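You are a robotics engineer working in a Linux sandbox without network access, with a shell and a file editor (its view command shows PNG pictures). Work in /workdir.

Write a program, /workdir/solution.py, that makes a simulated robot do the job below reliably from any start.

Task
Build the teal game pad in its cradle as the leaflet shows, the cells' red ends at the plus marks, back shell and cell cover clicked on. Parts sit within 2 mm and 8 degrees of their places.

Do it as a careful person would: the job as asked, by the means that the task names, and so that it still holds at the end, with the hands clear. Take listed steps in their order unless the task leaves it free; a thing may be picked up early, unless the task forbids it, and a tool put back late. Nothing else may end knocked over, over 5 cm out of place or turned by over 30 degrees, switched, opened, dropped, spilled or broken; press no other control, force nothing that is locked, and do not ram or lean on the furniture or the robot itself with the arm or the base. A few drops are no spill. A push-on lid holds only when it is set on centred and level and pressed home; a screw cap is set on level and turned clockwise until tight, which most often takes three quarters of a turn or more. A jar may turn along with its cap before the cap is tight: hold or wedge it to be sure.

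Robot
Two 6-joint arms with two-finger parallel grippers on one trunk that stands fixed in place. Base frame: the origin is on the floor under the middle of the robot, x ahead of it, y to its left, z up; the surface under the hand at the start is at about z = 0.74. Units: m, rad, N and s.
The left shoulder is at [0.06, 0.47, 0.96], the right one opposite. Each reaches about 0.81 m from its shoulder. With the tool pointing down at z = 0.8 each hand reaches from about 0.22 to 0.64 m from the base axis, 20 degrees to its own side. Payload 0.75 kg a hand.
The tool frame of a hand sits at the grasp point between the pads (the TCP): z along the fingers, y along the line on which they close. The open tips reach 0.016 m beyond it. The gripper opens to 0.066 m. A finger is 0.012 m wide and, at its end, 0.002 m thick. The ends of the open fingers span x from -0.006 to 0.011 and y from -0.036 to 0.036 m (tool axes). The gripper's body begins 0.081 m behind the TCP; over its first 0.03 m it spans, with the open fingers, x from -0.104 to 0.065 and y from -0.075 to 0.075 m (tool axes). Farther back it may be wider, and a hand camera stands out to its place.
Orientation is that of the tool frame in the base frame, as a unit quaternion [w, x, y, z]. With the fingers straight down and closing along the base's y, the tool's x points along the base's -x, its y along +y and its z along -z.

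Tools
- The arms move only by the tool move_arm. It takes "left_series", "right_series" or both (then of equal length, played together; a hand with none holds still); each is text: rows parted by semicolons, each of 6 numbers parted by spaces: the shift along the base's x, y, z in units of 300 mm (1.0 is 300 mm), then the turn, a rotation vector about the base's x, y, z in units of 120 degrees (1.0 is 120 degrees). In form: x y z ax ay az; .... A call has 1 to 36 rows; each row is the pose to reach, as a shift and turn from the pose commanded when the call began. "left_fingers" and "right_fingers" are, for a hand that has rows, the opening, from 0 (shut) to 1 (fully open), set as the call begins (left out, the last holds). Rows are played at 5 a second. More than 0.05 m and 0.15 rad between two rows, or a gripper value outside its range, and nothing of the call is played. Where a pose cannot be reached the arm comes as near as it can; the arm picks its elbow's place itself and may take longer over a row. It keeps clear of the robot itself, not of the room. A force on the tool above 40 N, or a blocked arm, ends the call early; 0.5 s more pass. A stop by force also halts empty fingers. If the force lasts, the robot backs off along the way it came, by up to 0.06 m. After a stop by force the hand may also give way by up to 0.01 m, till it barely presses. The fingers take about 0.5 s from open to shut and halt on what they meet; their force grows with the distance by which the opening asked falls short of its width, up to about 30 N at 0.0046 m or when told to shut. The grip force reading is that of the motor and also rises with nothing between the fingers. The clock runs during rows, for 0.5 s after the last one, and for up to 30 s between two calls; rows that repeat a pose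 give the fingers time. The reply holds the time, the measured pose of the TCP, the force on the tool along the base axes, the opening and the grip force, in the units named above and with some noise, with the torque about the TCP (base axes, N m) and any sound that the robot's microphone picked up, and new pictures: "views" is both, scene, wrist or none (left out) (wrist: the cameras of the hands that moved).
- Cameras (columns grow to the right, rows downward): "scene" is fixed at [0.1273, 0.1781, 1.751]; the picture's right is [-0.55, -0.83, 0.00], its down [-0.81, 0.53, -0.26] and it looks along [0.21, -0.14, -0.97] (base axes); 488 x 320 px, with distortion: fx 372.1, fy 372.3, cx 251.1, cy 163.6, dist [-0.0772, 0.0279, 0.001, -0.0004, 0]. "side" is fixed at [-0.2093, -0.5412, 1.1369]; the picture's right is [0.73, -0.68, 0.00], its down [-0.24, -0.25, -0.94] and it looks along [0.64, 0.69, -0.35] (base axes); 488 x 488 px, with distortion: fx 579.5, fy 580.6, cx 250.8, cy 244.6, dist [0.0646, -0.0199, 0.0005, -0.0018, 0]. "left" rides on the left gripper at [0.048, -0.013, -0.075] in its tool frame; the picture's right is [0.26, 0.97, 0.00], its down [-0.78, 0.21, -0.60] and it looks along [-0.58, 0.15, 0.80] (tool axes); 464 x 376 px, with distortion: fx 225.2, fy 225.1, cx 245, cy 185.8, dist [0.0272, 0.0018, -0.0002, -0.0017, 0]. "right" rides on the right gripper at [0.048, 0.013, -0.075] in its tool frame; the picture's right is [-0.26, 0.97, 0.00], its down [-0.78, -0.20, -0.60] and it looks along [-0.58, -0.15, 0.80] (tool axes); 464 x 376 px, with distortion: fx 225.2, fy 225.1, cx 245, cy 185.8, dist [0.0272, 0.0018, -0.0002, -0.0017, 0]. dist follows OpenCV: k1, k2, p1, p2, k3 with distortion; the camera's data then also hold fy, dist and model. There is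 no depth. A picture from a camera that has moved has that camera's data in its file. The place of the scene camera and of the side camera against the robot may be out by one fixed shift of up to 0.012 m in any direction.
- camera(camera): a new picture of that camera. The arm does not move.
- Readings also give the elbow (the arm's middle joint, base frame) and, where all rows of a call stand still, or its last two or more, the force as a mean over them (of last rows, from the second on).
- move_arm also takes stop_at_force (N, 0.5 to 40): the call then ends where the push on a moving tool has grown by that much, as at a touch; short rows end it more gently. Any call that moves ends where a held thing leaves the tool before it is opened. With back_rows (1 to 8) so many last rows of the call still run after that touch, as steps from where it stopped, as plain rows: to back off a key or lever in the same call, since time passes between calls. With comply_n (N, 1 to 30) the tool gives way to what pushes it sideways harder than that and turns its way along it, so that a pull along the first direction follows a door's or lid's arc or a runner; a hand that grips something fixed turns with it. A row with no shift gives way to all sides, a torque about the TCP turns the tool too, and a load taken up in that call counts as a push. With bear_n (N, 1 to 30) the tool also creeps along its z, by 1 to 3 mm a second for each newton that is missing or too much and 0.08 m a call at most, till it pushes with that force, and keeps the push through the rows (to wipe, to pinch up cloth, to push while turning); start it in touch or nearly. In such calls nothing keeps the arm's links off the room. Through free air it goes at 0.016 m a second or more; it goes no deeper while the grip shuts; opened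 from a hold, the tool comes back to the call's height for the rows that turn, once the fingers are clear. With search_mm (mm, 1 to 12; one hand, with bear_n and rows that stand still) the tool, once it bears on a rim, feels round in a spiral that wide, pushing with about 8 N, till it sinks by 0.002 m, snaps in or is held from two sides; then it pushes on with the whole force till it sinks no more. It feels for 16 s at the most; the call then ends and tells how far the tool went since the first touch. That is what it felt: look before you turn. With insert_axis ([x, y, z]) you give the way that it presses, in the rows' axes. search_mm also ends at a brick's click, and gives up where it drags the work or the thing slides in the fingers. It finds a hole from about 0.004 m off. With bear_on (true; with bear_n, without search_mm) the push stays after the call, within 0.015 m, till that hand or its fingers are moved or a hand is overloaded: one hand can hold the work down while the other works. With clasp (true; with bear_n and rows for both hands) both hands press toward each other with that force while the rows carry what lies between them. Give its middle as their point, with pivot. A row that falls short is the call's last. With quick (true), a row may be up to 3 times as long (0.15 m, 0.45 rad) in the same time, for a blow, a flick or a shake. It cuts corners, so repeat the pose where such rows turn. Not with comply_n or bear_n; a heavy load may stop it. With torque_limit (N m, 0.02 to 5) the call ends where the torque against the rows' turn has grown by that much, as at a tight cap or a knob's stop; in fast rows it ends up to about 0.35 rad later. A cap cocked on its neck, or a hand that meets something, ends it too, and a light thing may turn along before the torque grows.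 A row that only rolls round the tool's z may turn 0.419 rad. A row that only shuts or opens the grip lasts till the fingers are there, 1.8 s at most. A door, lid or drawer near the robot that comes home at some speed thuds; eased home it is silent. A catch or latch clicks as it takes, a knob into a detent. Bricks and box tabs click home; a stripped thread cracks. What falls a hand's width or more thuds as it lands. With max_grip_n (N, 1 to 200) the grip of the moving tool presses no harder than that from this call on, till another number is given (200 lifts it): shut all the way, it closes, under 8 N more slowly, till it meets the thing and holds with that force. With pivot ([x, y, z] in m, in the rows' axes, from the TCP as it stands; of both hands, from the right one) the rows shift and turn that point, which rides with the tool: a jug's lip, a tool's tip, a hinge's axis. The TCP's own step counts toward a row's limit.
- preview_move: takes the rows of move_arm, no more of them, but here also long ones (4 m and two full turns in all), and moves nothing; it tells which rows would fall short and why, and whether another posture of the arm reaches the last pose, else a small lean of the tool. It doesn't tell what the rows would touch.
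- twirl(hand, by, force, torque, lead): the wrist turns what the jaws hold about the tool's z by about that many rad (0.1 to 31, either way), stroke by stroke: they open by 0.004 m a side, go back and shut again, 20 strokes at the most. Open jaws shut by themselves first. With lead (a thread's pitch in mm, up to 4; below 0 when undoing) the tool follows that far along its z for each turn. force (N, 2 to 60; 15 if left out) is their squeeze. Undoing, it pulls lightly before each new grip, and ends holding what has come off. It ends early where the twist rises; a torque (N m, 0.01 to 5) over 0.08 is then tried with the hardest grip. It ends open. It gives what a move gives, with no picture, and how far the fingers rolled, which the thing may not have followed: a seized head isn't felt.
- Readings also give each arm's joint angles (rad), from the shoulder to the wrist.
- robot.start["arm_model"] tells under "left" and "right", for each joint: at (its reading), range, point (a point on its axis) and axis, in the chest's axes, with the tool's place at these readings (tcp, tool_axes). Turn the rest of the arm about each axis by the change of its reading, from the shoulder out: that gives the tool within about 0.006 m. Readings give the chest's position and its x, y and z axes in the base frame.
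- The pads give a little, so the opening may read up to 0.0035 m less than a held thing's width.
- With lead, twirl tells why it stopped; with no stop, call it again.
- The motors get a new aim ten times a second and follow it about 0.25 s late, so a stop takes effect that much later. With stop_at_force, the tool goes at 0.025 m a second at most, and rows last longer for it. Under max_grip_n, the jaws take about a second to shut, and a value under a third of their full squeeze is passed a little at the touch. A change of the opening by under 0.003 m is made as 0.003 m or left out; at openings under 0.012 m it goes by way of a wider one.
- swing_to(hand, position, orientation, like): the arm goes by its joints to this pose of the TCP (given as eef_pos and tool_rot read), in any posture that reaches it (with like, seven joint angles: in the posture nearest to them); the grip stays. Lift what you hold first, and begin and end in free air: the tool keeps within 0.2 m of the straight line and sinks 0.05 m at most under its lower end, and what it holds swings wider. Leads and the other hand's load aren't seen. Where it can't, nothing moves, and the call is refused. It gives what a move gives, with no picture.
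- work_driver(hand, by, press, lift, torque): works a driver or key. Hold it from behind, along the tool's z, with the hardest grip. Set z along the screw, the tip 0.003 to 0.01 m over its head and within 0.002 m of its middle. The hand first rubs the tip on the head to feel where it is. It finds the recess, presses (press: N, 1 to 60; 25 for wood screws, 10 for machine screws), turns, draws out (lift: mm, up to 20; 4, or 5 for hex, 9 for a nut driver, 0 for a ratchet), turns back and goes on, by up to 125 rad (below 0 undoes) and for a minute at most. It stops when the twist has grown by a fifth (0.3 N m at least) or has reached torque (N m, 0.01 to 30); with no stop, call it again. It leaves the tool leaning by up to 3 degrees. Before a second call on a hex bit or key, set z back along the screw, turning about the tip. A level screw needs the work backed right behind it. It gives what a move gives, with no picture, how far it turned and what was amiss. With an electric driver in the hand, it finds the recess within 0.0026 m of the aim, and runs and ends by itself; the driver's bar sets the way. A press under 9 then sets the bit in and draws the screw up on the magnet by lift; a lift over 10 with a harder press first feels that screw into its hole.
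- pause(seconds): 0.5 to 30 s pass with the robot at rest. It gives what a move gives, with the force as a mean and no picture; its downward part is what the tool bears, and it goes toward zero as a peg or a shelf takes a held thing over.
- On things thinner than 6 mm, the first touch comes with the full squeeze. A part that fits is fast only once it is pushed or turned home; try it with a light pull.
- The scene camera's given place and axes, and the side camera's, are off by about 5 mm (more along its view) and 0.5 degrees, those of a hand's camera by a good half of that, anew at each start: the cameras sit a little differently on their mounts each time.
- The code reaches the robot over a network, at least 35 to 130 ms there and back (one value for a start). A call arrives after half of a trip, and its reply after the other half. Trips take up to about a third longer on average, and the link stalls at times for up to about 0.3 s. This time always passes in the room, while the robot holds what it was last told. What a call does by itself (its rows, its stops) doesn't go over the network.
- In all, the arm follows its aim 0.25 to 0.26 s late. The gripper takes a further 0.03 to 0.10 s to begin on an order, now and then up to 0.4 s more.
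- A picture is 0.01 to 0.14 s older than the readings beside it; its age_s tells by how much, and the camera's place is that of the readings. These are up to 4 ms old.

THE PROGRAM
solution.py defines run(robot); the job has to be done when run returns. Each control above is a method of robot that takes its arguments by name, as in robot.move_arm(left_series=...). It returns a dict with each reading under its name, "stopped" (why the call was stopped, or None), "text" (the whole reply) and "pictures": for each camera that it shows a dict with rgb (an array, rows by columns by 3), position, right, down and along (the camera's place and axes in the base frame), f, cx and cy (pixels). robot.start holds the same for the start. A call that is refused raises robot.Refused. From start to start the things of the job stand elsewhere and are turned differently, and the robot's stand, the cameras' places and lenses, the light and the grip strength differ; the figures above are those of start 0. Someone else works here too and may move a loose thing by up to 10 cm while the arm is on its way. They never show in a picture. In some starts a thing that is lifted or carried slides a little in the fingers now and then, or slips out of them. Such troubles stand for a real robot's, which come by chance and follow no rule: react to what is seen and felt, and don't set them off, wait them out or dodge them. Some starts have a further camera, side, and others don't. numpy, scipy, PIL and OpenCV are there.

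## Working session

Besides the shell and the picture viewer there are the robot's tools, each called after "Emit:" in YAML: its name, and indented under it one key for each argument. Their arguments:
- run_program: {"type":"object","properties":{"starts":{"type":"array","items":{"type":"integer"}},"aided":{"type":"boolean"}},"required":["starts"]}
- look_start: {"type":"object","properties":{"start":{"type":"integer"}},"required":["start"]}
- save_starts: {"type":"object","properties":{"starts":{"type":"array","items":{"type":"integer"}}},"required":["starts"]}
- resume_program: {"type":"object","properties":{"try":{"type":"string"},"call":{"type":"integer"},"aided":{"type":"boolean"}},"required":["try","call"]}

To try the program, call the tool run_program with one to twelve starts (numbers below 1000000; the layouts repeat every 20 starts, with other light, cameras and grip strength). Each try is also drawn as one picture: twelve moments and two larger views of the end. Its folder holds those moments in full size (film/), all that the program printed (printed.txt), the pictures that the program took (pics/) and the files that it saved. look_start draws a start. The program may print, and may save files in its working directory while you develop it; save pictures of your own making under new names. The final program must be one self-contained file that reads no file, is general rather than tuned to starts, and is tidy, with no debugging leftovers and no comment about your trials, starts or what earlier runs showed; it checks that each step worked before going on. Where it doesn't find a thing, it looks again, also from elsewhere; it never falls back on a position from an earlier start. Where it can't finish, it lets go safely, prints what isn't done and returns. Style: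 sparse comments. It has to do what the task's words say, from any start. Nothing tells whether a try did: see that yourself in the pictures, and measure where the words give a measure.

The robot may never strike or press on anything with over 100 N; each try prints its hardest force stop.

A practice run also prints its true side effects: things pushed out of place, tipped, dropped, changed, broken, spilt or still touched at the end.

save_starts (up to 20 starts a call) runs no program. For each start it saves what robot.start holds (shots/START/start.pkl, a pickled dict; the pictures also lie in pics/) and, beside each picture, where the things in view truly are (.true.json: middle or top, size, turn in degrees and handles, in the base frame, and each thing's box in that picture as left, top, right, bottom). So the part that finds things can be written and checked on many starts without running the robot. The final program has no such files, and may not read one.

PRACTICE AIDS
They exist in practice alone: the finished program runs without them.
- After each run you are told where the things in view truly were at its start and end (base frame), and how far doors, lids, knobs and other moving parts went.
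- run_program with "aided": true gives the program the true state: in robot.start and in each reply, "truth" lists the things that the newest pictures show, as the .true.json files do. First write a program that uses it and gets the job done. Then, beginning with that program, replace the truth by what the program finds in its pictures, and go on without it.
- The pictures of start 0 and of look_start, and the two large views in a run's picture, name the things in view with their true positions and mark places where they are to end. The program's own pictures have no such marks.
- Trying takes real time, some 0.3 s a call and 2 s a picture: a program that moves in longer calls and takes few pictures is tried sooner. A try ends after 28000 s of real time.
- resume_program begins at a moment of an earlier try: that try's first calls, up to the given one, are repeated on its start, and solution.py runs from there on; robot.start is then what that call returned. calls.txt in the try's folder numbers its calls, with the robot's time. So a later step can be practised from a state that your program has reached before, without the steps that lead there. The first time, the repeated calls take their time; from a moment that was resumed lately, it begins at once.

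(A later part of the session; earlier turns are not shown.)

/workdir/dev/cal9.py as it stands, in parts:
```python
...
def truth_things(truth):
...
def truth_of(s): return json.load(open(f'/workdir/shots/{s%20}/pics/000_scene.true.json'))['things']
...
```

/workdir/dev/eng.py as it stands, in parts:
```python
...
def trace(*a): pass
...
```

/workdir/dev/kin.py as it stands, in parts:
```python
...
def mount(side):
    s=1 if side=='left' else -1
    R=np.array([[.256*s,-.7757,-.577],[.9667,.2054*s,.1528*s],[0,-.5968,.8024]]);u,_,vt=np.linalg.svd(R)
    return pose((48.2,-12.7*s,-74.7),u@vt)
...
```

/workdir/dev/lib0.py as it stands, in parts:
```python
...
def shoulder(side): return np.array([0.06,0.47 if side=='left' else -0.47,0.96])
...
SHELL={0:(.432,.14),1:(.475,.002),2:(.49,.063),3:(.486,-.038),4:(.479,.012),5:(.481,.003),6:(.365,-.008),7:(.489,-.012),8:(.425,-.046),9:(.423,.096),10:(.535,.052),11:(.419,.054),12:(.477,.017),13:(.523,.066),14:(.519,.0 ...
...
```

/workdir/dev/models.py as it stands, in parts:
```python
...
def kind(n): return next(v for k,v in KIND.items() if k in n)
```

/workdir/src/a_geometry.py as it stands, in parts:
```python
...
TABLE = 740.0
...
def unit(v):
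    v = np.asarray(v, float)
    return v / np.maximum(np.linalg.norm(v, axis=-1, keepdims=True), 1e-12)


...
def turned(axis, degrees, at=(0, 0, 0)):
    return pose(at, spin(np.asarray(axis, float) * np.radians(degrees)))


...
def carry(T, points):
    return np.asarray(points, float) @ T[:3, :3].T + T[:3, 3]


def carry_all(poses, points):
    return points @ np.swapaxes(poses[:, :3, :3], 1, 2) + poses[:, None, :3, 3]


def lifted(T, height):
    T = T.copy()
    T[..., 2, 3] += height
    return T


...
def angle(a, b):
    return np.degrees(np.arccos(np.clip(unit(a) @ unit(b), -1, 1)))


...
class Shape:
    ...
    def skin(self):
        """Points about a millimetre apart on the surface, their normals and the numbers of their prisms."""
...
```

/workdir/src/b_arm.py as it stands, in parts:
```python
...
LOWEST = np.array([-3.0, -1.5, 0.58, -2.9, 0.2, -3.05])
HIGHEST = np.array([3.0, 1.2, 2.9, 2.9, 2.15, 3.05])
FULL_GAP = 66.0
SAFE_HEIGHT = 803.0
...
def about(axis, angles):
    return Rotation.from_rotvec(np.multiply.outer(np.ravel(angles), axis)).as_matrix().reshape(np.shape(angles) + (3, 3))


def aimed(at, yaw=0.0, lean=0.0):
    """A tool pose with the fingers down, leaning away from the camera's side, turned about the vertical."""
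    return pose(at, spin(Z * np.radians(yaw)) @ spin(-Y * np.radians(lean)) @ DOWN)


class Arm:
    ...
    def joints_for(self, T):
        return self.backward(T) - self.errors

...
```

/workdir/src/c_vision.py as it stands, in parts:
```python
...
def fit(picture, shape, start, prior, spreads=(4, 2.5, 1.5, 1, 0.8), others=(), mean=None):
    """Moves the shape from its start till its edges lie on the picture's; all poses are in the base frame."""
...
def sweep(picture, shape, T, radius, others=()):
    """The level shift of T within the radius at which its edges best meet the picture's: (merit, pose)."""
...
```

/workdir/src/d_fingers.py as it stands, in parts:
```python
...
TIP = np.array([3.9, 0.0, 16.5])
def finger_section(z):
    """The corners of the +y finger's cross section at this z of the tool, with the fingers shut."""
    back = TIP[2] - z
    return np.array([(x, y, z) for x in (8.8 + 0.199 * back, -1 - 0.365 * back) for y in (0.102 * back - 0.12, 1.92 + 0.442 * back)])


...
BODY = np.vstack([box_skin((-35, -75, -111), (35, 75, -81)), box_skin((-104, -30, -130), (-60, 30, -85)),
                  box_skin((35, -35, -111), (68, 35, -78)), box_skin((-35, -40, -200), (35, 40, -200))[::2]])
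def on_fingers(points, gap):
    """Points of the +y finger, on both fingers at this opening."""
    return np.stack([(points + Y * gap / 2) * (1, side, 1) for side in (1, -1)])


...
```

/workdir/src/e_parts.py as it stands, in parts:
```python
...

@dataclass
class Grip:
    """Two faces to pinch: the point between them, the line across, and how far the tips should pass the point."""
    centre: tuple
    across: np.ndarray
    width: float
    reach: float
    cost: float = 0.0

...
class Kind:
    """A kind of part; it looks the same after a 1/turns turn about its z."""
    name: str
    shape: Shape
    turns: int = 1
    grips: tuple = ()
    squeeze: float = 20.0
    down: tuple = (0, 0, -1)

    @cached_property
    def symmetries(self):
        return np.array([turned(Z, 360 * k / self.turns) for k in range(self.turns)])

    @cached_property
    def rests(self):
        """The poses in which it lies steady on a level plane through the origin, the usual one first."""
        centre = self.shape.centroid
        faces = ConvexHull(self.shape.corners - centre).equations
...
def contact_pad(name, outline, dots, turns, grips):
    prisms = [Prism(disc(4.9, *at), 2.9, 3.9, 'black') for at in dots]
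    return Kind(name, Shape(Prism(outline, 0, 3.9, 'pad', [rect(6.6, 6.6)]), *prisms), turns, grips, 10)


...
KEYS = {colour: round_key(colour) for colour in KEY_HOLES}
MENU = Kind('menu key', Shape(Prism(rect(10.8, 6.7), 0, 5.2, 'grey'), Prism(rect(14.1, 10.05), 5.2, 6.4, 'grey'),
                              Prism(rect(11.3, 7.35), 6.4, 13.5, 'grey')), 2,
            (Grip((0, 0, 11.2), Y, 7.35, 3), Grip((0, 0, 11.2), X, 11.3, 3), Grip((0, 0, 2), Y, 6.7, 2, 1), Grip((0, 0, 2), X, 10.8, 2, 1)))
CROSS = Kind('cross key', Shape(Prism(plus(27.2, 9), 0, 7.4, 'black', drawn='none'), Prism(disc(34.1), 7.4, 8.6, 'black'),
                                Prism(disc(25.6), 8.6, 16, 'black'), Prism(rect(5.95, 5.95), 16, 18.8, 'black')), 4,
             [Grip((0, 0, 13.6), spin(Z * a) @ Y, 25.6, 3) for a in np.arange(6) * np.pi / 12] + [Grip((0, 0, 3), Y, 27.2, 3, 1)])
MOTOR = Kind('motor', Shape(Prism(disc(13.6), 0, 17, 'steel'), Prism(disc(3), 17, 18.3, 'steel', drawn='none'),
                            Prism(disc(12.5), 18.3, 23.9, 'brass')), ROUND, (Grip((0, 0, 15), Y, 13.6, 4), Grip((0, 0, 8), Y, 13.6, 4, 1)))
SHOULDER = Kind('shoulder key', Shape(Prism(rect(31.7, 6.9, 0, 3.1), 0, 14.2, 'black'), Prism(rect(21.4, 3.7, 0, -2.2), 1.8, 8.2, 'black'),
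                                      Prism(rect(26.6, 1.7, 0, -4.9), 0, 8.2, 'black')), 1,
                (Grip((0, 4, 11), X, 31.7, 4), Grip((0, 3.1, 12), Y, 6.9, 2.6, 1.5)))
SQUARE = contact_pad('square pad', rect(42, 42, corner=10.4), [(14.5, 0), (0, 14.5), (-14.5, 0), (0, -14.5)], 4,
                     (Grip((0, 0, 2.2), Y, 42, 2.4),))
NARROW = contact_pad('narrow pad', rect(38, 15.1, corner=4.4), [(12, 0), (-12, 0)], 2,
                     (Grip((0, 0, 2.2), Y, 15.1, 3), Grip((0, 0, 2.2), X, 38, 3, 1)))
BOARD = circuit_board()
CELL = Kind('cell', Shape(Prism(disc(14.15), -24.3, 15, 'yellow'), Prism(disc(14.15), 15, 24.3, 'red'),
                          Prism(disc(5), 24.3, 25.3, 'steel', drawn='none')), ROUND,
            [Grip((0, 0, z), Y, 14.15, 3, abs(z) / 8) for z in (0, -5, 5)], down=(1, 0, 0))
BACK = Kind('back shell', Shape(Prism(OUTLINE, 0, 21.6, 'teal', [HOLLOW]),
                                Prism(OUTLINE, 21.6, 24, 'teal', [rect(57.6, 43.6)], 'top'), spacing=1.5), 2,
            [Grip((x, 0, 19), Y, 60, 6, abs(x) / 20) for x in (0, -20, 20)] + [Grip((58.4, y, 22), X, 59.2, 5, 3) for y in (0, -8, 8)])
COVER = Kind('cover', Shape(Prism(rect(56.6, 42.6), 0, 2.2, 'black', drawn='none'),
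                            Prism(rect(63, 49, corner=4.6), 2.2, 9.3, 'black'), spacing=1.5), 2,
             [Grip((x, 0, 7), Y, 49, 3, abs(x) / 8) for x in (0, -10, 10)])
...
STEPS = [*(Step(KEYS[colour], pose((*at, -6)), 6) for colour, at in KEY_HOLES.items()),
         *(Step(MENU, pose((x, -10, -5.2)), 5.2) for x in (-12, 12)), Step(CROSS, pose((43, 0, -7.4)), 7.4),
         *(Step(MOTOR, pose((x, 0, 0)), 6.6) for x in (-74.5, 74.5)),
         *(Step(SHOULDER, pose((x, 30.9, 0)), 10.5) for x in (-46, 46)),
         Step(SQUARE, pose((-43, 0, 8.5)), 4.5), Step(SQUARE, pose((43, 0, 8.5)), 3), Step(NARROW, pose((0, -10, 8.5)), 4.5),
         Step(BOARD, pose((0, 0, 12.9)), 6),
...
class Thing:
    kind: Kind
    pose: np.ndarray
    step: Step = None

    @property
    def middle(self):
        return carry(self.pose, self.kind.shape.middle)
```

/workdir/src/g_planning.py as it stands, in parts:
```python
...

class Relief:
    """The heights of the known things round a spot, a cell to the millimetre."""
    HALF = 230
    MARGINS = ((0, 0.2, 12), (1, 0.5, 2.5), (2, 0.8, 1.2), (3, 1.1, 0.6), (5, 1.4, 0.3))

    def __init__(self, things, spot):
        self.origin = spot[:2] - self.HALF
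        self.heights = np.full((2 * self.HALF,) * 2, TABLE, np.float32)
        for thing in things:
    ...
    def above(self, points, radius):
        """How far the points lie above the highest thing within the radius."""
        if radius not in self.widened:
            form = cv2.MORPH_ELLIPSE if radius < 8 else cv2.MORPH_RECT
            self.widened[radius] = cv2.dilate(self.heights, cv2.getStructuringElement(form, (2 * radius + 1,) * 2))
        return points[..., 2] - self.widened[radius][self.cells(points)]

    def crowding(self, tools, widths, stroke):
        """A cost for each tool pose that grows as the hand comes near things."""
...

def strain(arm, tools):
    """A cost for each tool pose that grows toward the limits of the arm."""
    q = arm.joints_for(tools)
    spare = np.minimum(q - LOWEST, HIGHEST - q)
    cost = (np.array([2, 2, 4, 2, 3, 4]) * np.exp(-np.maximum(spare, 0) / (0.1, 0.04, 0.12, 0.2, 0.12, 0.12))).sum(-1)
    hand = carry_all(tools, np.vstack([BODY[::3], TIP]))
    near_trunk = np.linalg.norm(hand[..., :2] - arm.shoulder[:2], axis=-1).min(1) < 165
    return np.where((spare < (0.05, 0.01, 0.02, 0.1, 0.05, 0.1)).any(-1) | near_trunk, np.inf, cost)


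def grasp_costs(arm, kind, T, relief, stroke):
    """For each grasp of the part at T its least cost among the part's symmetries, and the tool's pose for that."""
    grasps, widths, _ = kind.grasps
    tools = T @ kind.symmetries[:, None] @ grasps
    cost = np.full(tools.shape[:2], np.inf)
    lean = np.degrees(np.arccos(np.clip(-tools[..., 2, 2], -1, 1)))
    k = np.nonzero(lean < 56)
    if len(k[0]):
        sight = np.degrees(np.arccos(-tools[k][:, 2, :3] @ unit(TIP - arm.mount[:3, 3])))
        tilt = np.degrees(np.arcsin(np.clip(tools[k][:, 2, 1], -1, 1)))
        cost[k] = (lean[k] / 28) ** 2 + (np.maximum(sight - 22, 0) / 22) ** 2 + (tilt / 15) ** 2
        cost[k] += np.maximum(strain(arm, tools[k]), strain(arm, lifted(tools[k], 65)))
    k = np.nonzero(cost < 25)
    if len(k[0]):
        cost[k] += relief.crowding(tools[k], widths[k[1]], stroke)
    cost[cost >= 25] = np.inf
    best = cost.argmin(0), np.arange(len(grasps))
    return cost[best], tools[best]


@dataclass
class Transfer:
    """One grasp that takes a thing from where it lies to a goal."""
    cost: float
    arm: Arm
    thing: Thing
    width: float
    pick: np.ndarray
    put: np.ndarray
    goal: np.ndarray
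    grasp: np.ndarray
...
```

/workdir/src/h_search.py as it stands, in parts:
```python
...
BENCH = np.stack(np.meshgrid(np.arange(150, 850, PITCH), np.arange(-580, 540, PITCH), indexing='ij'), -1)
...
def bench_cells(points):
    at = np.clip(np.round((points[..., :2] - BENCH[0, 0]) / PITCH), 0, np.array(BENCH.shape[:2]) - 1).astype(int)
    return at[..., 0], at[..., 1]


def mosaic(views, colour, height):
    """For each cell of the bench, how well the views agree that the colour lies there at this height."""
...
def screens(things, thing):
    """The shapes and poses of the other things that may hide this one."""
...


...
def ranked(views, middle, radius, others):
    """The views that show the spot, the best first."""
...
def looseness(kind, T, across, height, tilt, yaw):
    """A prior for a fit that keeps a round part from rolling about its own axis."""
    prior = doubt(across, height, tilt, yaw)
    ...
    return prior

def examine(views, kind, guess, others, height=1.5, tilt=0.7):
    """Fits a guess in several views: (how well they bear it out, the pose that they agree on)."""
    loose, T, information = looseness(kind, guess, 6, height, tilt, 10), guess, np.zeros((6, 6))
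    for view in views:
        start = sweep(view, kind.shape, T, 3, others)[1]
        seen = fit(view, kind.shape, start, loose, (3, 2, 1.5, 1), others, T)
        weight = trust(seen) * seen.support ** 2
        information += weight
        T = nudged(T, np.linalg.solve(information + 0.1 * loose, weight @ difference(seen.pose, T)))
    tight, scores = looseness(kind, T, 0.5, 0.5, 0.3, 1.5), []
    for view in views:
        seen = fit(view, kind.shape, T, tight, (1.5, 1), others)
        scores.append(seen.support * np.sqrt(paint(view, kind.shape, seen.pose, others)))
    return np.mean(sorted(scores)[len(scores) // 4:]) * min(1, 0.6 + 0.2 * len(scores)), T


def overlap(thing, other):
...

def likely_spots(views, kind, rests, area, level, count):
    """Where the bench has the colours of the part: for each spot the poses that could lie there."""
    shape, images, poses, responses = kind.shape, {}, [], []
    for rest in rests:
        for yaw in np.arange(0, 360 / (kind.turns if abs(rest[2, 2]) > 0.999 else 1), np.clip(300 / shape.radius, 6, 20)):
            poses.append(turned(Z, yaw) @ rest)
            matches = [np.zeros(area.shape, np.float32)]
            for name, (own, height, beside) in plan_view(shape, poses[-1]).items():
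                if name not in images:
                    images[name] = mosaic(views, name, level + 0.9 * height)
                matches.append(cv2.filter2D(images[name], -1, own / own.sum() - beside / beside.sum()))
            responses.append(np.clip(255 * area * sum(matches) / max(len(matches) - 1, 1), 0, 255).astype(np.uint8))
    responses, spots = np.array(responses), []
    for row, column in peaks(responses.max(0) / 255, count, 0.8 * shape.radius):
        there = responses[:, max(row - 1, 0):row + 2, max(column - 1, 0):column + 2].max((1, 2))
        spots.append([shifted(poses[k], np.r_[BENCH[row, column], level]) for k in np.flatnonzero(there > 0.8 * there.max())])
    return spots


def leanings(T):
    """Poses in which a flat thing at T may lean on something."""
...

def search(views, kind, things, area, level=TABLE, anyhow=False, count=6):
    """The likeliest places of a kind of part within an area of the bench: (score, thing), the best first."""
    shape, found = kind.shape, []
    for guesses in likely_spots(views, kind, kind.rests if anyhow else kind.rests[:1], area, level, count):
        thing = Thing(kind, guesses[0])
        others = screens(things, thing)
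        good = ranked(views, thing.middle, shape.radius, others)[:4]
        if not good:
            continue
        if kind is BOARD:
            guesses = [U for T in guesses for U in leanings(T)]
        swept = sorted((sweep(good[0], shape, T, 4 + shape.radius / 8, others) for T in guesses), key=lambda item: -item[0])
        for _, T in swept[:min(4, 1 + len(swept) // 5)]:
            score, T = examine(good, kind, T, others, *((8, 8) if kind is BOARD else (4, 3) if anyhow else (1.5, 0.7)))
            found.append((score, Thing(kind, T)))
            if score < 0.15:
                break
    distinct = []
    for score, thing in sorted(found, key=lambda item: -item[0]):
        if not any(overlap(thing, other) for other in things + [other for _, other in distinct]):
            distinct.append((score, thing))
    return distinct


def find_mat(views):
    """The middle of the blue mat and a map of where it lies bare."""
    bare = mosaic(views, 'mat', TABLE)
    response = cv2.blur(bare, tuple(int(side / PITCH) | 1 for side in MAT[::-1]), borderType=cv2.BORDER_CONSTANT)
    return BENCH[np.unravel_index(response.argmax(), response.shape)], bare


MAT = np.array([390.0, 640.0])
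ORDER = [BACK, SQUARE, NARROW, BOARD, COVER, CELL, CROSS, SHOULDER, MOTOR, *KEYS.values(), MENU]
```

View /workdir/tmp/a.png

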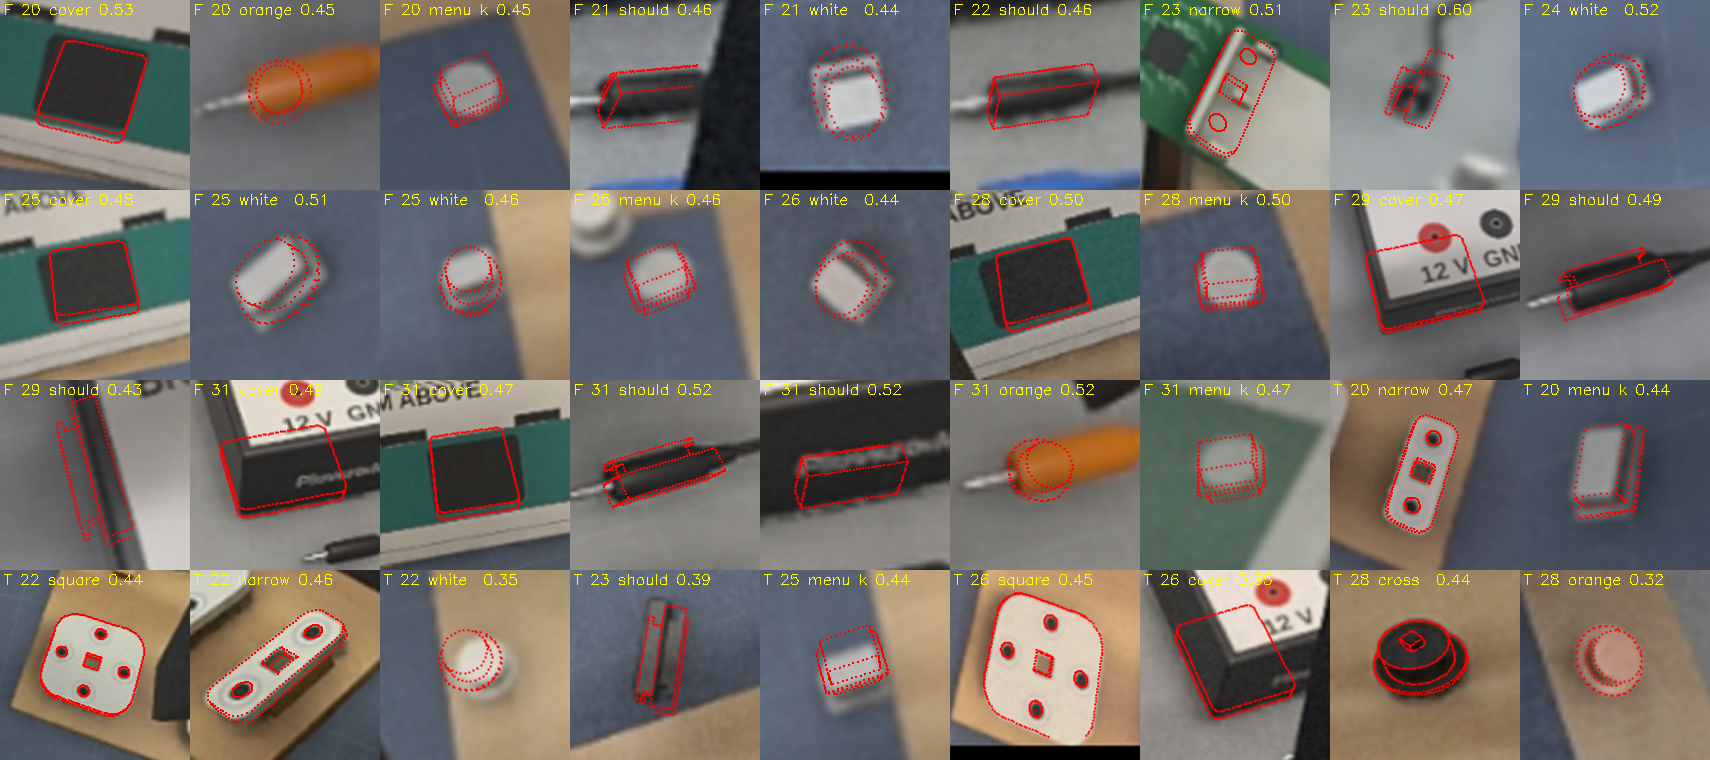

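```bash
cd /workdir; cat > dev/t37.py <<'E'
exec(open('/workdir/dev/cal9.py').read().split("if __name__")[0])
for s in range(20):
    c=np.array(SHELL[s])*1000+(0,-8);o=[]
    for t in truth_things(truth_of(s)):
        d=t.middle[:2]-c
        if abs(d[0])>190 or abs(d[1])>315: o.append(f'{t.kind.name[:5]}({d[0]:.0f},{d[1]:.0f}|{t.middle[0]:.0f},{t.middle[1]:.0f},{t.middle[2]:.0f})')
    print(s,c,*o)
E
python dev/t37.py
```

```text
0 [432. 132.] cross(-119,-390|313,-258,749)
1 [475.  -6.] orang(-181,-365|294,-371,747)
2 [490.  55.] orang(62,-378|552,-323,747) white(-164,-341|326,-286,747) pink (-197,77|293,132,747) menu (-191,-98|299,-43,747) menu (30,-345|520,-290,747)
3 [486. -46.] purpl(77,-345|563,-391,747) white(-45,-386|441,-432,747) pink (-151,-376|335,-422,747) shoul(-191,-264|295,-310,747)
4 [479.   4.] cross(-14,-329|465,-325,749) shoul(77,-324|556,-320,747) shoul(-146,-385|333,-381,747)
5 [481.  -5.]
6 [365. -16.]
7 [489. -20.] motor(-215,61|274,41,752) shoul(-174,-345|315,-365,747)
8 [425. -54.] orang(-29,-334|396,-388,747) cross(267,-197|692,-251,749)
9 [423.  88.]
10 [535.  44.] pink (-107,-346|428,-302,747) menu (-49,-326|486,-282,747)
11 [419.  46.] pink (75,-382|494,-336,747) shoul(-113,-376|306,-330,747)
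12 [477.   9.] purpl(9,-332|486,-323,747) cross(193,-323|670,-314,749) shoul(59,-338|536,-329,747)
13 [523.  58.] cross(94,-343|617,-285,749) menu (-31,-333|492,-275,747) shoul(-71,-351|452,-293,747)
14 [519.  52.] pink (-111,-347|408,-295,747) cross(85,-329|604,-277,749)
15 [424.  82.] pink (-196,-142|228,-60,747) motor(-141,-365|283,-283,752)
16 [490.  62.]
17 [442.  96.] pink (-9,-329|433,-233,747)
18 [487.   1.] menu (26,-326|513,-325,747) shoul(-71,-413|416,-412,747)
19 [478. -60.] cross(18,-365|496,-425,749) menu (-195,-89|283,-149,747)
```

```bash
cd /workdir
python - <<'E'
s=open('src/g_planning.py').read()
i=s.index("def strain(");head=s[:i]
tail='''def strain(arm, tools):
    """A cost for each tool pose that grows toward the limits of the arm, the trunk and the leaflets behind the mat."""
    q = arm.joints_for(tools)
    spare = np.minimum(q - LOWEST, HIGHEST - q)
    cost = (np.array([2, 2, 4, 2, 3, 4]) * np.exp(-np.maximum(spare, 0) / (0.1, 0.04, 0.12, 0.2, 0.12, 0.12))).sum(-1)
    x, y, z = np.moveaxis(carry_all(tools, HAND_CORNERS), -1, 0)
    behind = x - (arm.mat[0] + MAT[0] / 2) - 0.5 * (z - TABLE) + 30 * (abs(y - arm.mat[1]) > MAT[1] / 2 + 90)
    cost += np.clip(behind.max(1) / 15 + 1, 0, 2.5) ** 2
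    barred = (x < TRUNK) | (np.hypot(x - arm.shoulder[0], y - arm.shoulder[1]) < 165)
    barred |= (abs(y - arm.mat[1]) > MAT[1] / 2 + 40) & (z < TABLE + 45) & (HAND_CORNERS[:, 2] < 0)
    return np.where((spare < (0.05, 0.01, 0.03, 0.1, 0.05, 0.1)).any(-1) | barred.any(1), np.inf, cost)


def grasp_costs(arm, kind, poses, relief, stroke):
    """The cost of each grasp of the part in each of the poses, and the tool's poses for them."""
    grasps, widths, _ = kind.grasps
    tools = poses[:, None] @ grasps
    cost = np.full(tools.shape[:2], np.inf)
    lean = np.degrees(np.arccos(np.clip(-tools[..., 2, 2], -1, 1)))
    k = np.nonzero((lean < 56) & (abs(tools[..., 2, 1]) < 0.6))
    if len(k[0]):
        sight = np.degrees(np.arccos(-tools[k][:, 2, :3] @ unit(TIP - arm.mount[:3, 3])))
        tilt = np.degrees(np.arcsin(tools[k][:, 2, 1]))
        cost[k] = (lean[k] / 28) ** 2 + (np.maximum(sight - 22, 0) / 26) ** 2 + (tilt / 15) ** 2
        cost[k] += np.maximum(strain(arm, tools[k]), strain(arm, lifted(tools[k], 65)))
    k = np.nonzero(cost < 25)
    if len(k[0]):
        cost[k] += relief.crowding(tools[k], widths[k[1]], stroke)
    return np.where(cost < 25, cost, np.inf), tools


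def cheapest(cost, tools):
    best = cost.argmin(0), np.arange(cost.shape[1])
    return cost[best], tools[best]


@dataclass
class Transfer:
    """One grasp that takes a thing from where it lies to its seat or to a spot on the mat."""
    cost: float
    arm: Arm
    thing: Thing
    number: int
    pick: np.ndarray
    put: np.ndarray
    seats: bool

    def __post_init__(self):
        self.grasp, self.width, _ = (column[self.number] for column in self.thing.kind.grasps)


def plan_transfer(arms, things, thing, goal, spots, detour):
    """The best first leg toward the goal: straight there, or to a free spot from which the thing is taken anew."""
    kind, others = thing.kind, [other for other in things if other is not thing]
    here, own = Relief(others, thing.middle), kind.grasps[2]
    picks = [cheapest(*grasp_costs(arm, kind, thing.pose @ kind.symmetries, here, PICK_STROKE)) for arm in arms]
    options, puts = [], []
    if goal is not None:
        there = Relief(others, goal[:3, 3])
        puts = [cheapest(*grasp_costs(arm, kind, goal @ kind.symmetries, there, RELEASE_STROKE)) for arm in arms]
    for arm, (first, pick), (second, put) in zip(arms, picks, puts):
        total = own + first + 1.5 * second
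        k = total.argmin()
        options.append(Transfer(total[k], arm, thing, k, pick[k], put[k], True))
    floor = min([(own + 1.5 * second).min() for second, _ in puts], default=0) + min((own + first).min() for first, _ in picks)
    if options and min(option.cost for option in options) <= floor + detour:
        return min(options, key=lambda option: option.cost)
    for spot in spots():
        poses = np.array([turned(Z, yaw, (*spot, TABLE)) @ kind.rests[0] for yaw in range(0, 360, 15)])
        there = Relief(others, poses[0, :3, 3])
        stops = [grasp_costs(arm, kind, poses, there, PICK_STROKE) for arm in arms]
        if kind is CELL:
            stops = [(cost, tools) for cost, tools in stops]
        onward = np.min([(own + cost + 1.5 * second).min(1) for (cost, _), (second, _) in zip(stops, puts)] or [np.zeros(24)], 0)
        for arm, (first, pick), (cost, tools) in zip(arms, picks, stops):
            total = detour + 0.5 * own + first + 0.6 * cost + onward[:, None]
            j, k = np.unravel_index(total.argmin(), total.shape)
            options.append(Transfer(total[j, k], arm, thing, k, pick[k], tools[j, k], False))
    return min(options, key=lambda option: option.cost)


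def viewpoint(arm, target, distance, ray, yaw=None):
    """A pose from which the hand's camera sees the target, about along the ray: (cost, pose)."""
    tools = VIEW_TURNS.copy()
    rays = tools[:, :3, :3] @ unit([-0.4, -0.1 * arm.sign, 0.92])
    tools[:, :3, 3] = target - distance * rays - tools[:, :3, :3] @ arm.mount[:3, 3]
    low = np.maximum(SAFE_HEIGHT - carry_all(tools, HAND_CORNERS)[..., 2].min(1), 0)
    tools[:, :3, 3] -= rays * (low / np.maximum(-rays[:, 2], 0.3))[:, None]
    cost = strain(arm, tools) + (angle(rays, ray) / 16) ** 2 + low / 60
    if yaw is None:
        cost += 0.3 * abs(arm.joints_for(tools) - arm.q).max(1)
    else:
        cost += (angle(tools[:, :3, 1], aimed(target, yaw)[:3, 1]) / 25) ** 2
    return cost.min(), tools[cost.argmin()]
'''
tail=tail.replace("""        if kind is CELL:
            stops = [(cost, tools) for cost, tools in stops]
""","")
head=head.replace("class Relief:","""MAT = np.array([390.0, 640.0])
TRUNK = 176.0
PICK_STROKE, RELEASE_STROKE = 11.0, 3.5
HAND_CORNERS = np.vstack([BODY[ConvexHull(BODY).vertices], on_fingers(finger_section(TIP[2]), FULL_GAP)[:, 1::2].reshape(-1, 3)])
VIEW_TURNS = np.array([aimed((0, 0, 0), yaw, lean) @ turned(X, side) for yaw, lean, side in itertools.product(
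    range(0, 360, 20), range(-30, 61, 6), range(-24, 25, 12))])


class Relief:""")
open('src/g_planning.py','w').write(head+tail)

s=open('src/h_search.py').read()
s=s.replace("MAT = np.array([390.0, 640.0])\n","")
s=s.replace('''    """Fits a guess in several views: (how well they bear it out, the pose that they agree on)."""
    loose, T, information = looseness(kind, guess, 6, height, tilt, 10), guess, np.zeros((6, 6))
''','''    """Fits a guess in several views and tells how well they bear out the pose that they agree on."""
    loose, T, information, sightings = looseness(kind, guess, 6, height, tilt, 10), guess, np.zeros((6, 6)), []
''').replace("""        seen = fit(view, kind.shape, start, loose, (3, 2, 1.5, 1), others, T)
""","""        seen = fit(view, kind.shape, start, loose, (3, 2, 1.5, 1), others, T)
        sightings.append(seen)
""").replace("""    return np.mean(sorted(scores)[len(scores) // 4:]) * min(1, 0.6 + 0.2 * len(scores)), T
""","""    return Find(np.mean(sorted(scores)[len(scores) // 4:]) * min(1, 0.6 + 0.2 * len(scores)), Thing(kind, T), sightings)
""").replace("def examine(","""@dataclass
class Find:
    score: float
    thing: Thing
    sightings: list


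def examine(""")
s=s.replace("def likely_spots(views, kind, rests, area, level, count):","def likely_spots(views, kind, rests, area, count):")
s=s.replace("mosaic(views, name, level + 0.9 * height)","mosaic(views, name, kind.level + 0.9 * height)").replace("np.r_[BENCH[row, column], level]","np.r_[BENCH[row, column], kind.level]")
i=s.index("def search(");j=s.index("def find_mat")
s=s[:i]+'''def footing(things, thing):
    """The thing, lifted onto whatever is known to lie under it."""
    points = carry(thing.pose, thing.kind.shape.skin[0])
    return Thing(thing.kind, lifted(thing.pose, max(0, -np.percentile(Relief(things, thing.middle).above(points, 0), 25) + 1)))


def search(views, kind, things, area, anyhow=False):
    """The likeliest places of a kind of part, the best first; the area weighs each cell of the bench."""
    shape, found = kind.shape, []
    for guesses in likely_spots(views, kind, kind.rests if anyhow else kind.rests[:1], area, 4 if shape.radius > 60 else 12):
        thing = Thing(kind, guesses[0])
        if anyhow:
            rise = footing(things, thing).middle[2] - thing.middle[2]
            guesses = [lifted(T, height) for T in guesses for height in {0, rise, TABLE - kind.level}]
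            thing = Thing(kind, lifted(thing.pose, rise))
        if kind is BOARD:
            guesses = [U for T in guesses for U in leanings(T)]
        others = screens(things, thing)
        good = ranked(views, thing.middle, shape.radius, others)[:4]
        if not good:
            continue
        swept = sorted((sweep(good[0], shape, T, 4 + shape.radius / 8, others) for T in guesses), key=lambda item: -item[0])
        for _, T in swept[:min(6, 1 + len(swept) // 5)]:
            found.append(examine(good, kind, T, others, *((8, 8) if kind is BOARD else (4, 6) if anyhow else (1.5, 0.7))))
            if found[-1].score < 0.15:
                break
    for find in found:
        find.score *= area[bench_cells(find.thing.middle)]
    return assign(found, things, lambda kind: len(found))


def assign(finds, things, wanted):
    """The best of the finds that leave each other and the things room, as many of each kind as are wanted."""
    chosen = []
    for find in sorted(finds, key=lambda find: -find.score):
        kind, taken = find.thing.kind, [other.thing for other in chosen]
        if sum(other.kind is kind for other in taken) < wanted(kind) and not any(
                overlap(find.thing, other) for other in things + taken):
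            chosen.append(find)
    return chosen


def search_area(mat, things):
    """How likely a loose part is in each cell: most on the mat, but for its stud, and less round about."""
    x, y = np.moveaxis(BENCH - mat, -1, 0)
    area = np.select([(x < -260) | (x > 300) | (y < -500) | (y > 400) | (BENCH[..., 0] < TRUNK),
                      (x > 210) | (y > 335) | (y < -430), y < -335, np.hypot(x - 180, y + 305) < 9], [0, 0.7, 0.9, 0.65], 1)
    for thing in things:
        area[bench_cells(carry(thing.pose, thing.kind.shape.skin[0]))] *= 0 if thing.kind is not BOARD else 1
    return area


'''+s[j:]
s=s.replace("""        area[bench_cells(carry(thing.pose, thing.kind.shape.skin[0]))] *= 0 if thing.kind is not BOARD else 1
""","""        if thing.kind is not BOARD:
            area[bench_cells(carry(thing.pose, thing.kind.shape.skin[0]))] = 0
""")
s=s.replace("""

ORDER = [BACK, SQUARE, NARROW, BOARD, COVER, CELL, CROSS, SHOULDER, MOTOR, *KEYS.values(), MENU]
""","""

def needed(kind):
    return sum(step.kind is kind for step in STEPS)


def find_parts(views, mat, things, groups):
    \"\"\"Finds the parts group by group; the kinds of one group compete for the places.\"\"\"
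    finds = []
    for group in groups:
        known = things + [find.thing for find in finds]
        area = search_area(mat, known)
        rivals = [find for kind in group for find in search(views, kind, known, area) if find.score > 0.25]
        finds += assign(rivals, known, needed)
        for kind in group:  # dev
            trace('found', kind.name, *[f"{f.score:.2f}{'*' if any(f is g for g in finds) else ''}@{f.thing.middle.round().astype(int)}" for f in rivals if f.thing.kind is kind][:needed(kind) + 2])  # dev
    return finds
""")
open('src/h_search.py','w').write(s)

s=open('src/e_parts.py').read()
s=s.replace("    down: tuple = (0, 0, -1)\n","    down: tuple = (0, 0, -1)\n    level: float = TABLE\n")
s=s.replace("turns, grips, 10)","turns, grips, 10, level=TABLE + 14)").replace("for y in (0, -8, 8)])\nCOVER","for y in (0, -8, 8)],\n            level=TABLE + 1.5)\nCOVER")
s=s.replace("""    pose: np.ndarray
    step: Step = None
""","""    pose: np.ndarray
    step: Step = None
    local: np.ndarray = None
""")
open('src/e_parts.py','w').write(s)

s=open('src/a_geometry.py').read()
s=s.replace("np.clip(unit(a) @ unit(b), -1, 1)","np.clip(unit(a) @ unit(b), -1, 1)")
open('src/a_geometry.py','w').write(s)
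E
grep -n "def angle" -A2 src/a_geometry.py
```

```text
74:def angle(a, b):
75-    return np.degrees(np.arccos(np.clip(unit(a) @ unit(b), -1, 1)))
76-
```

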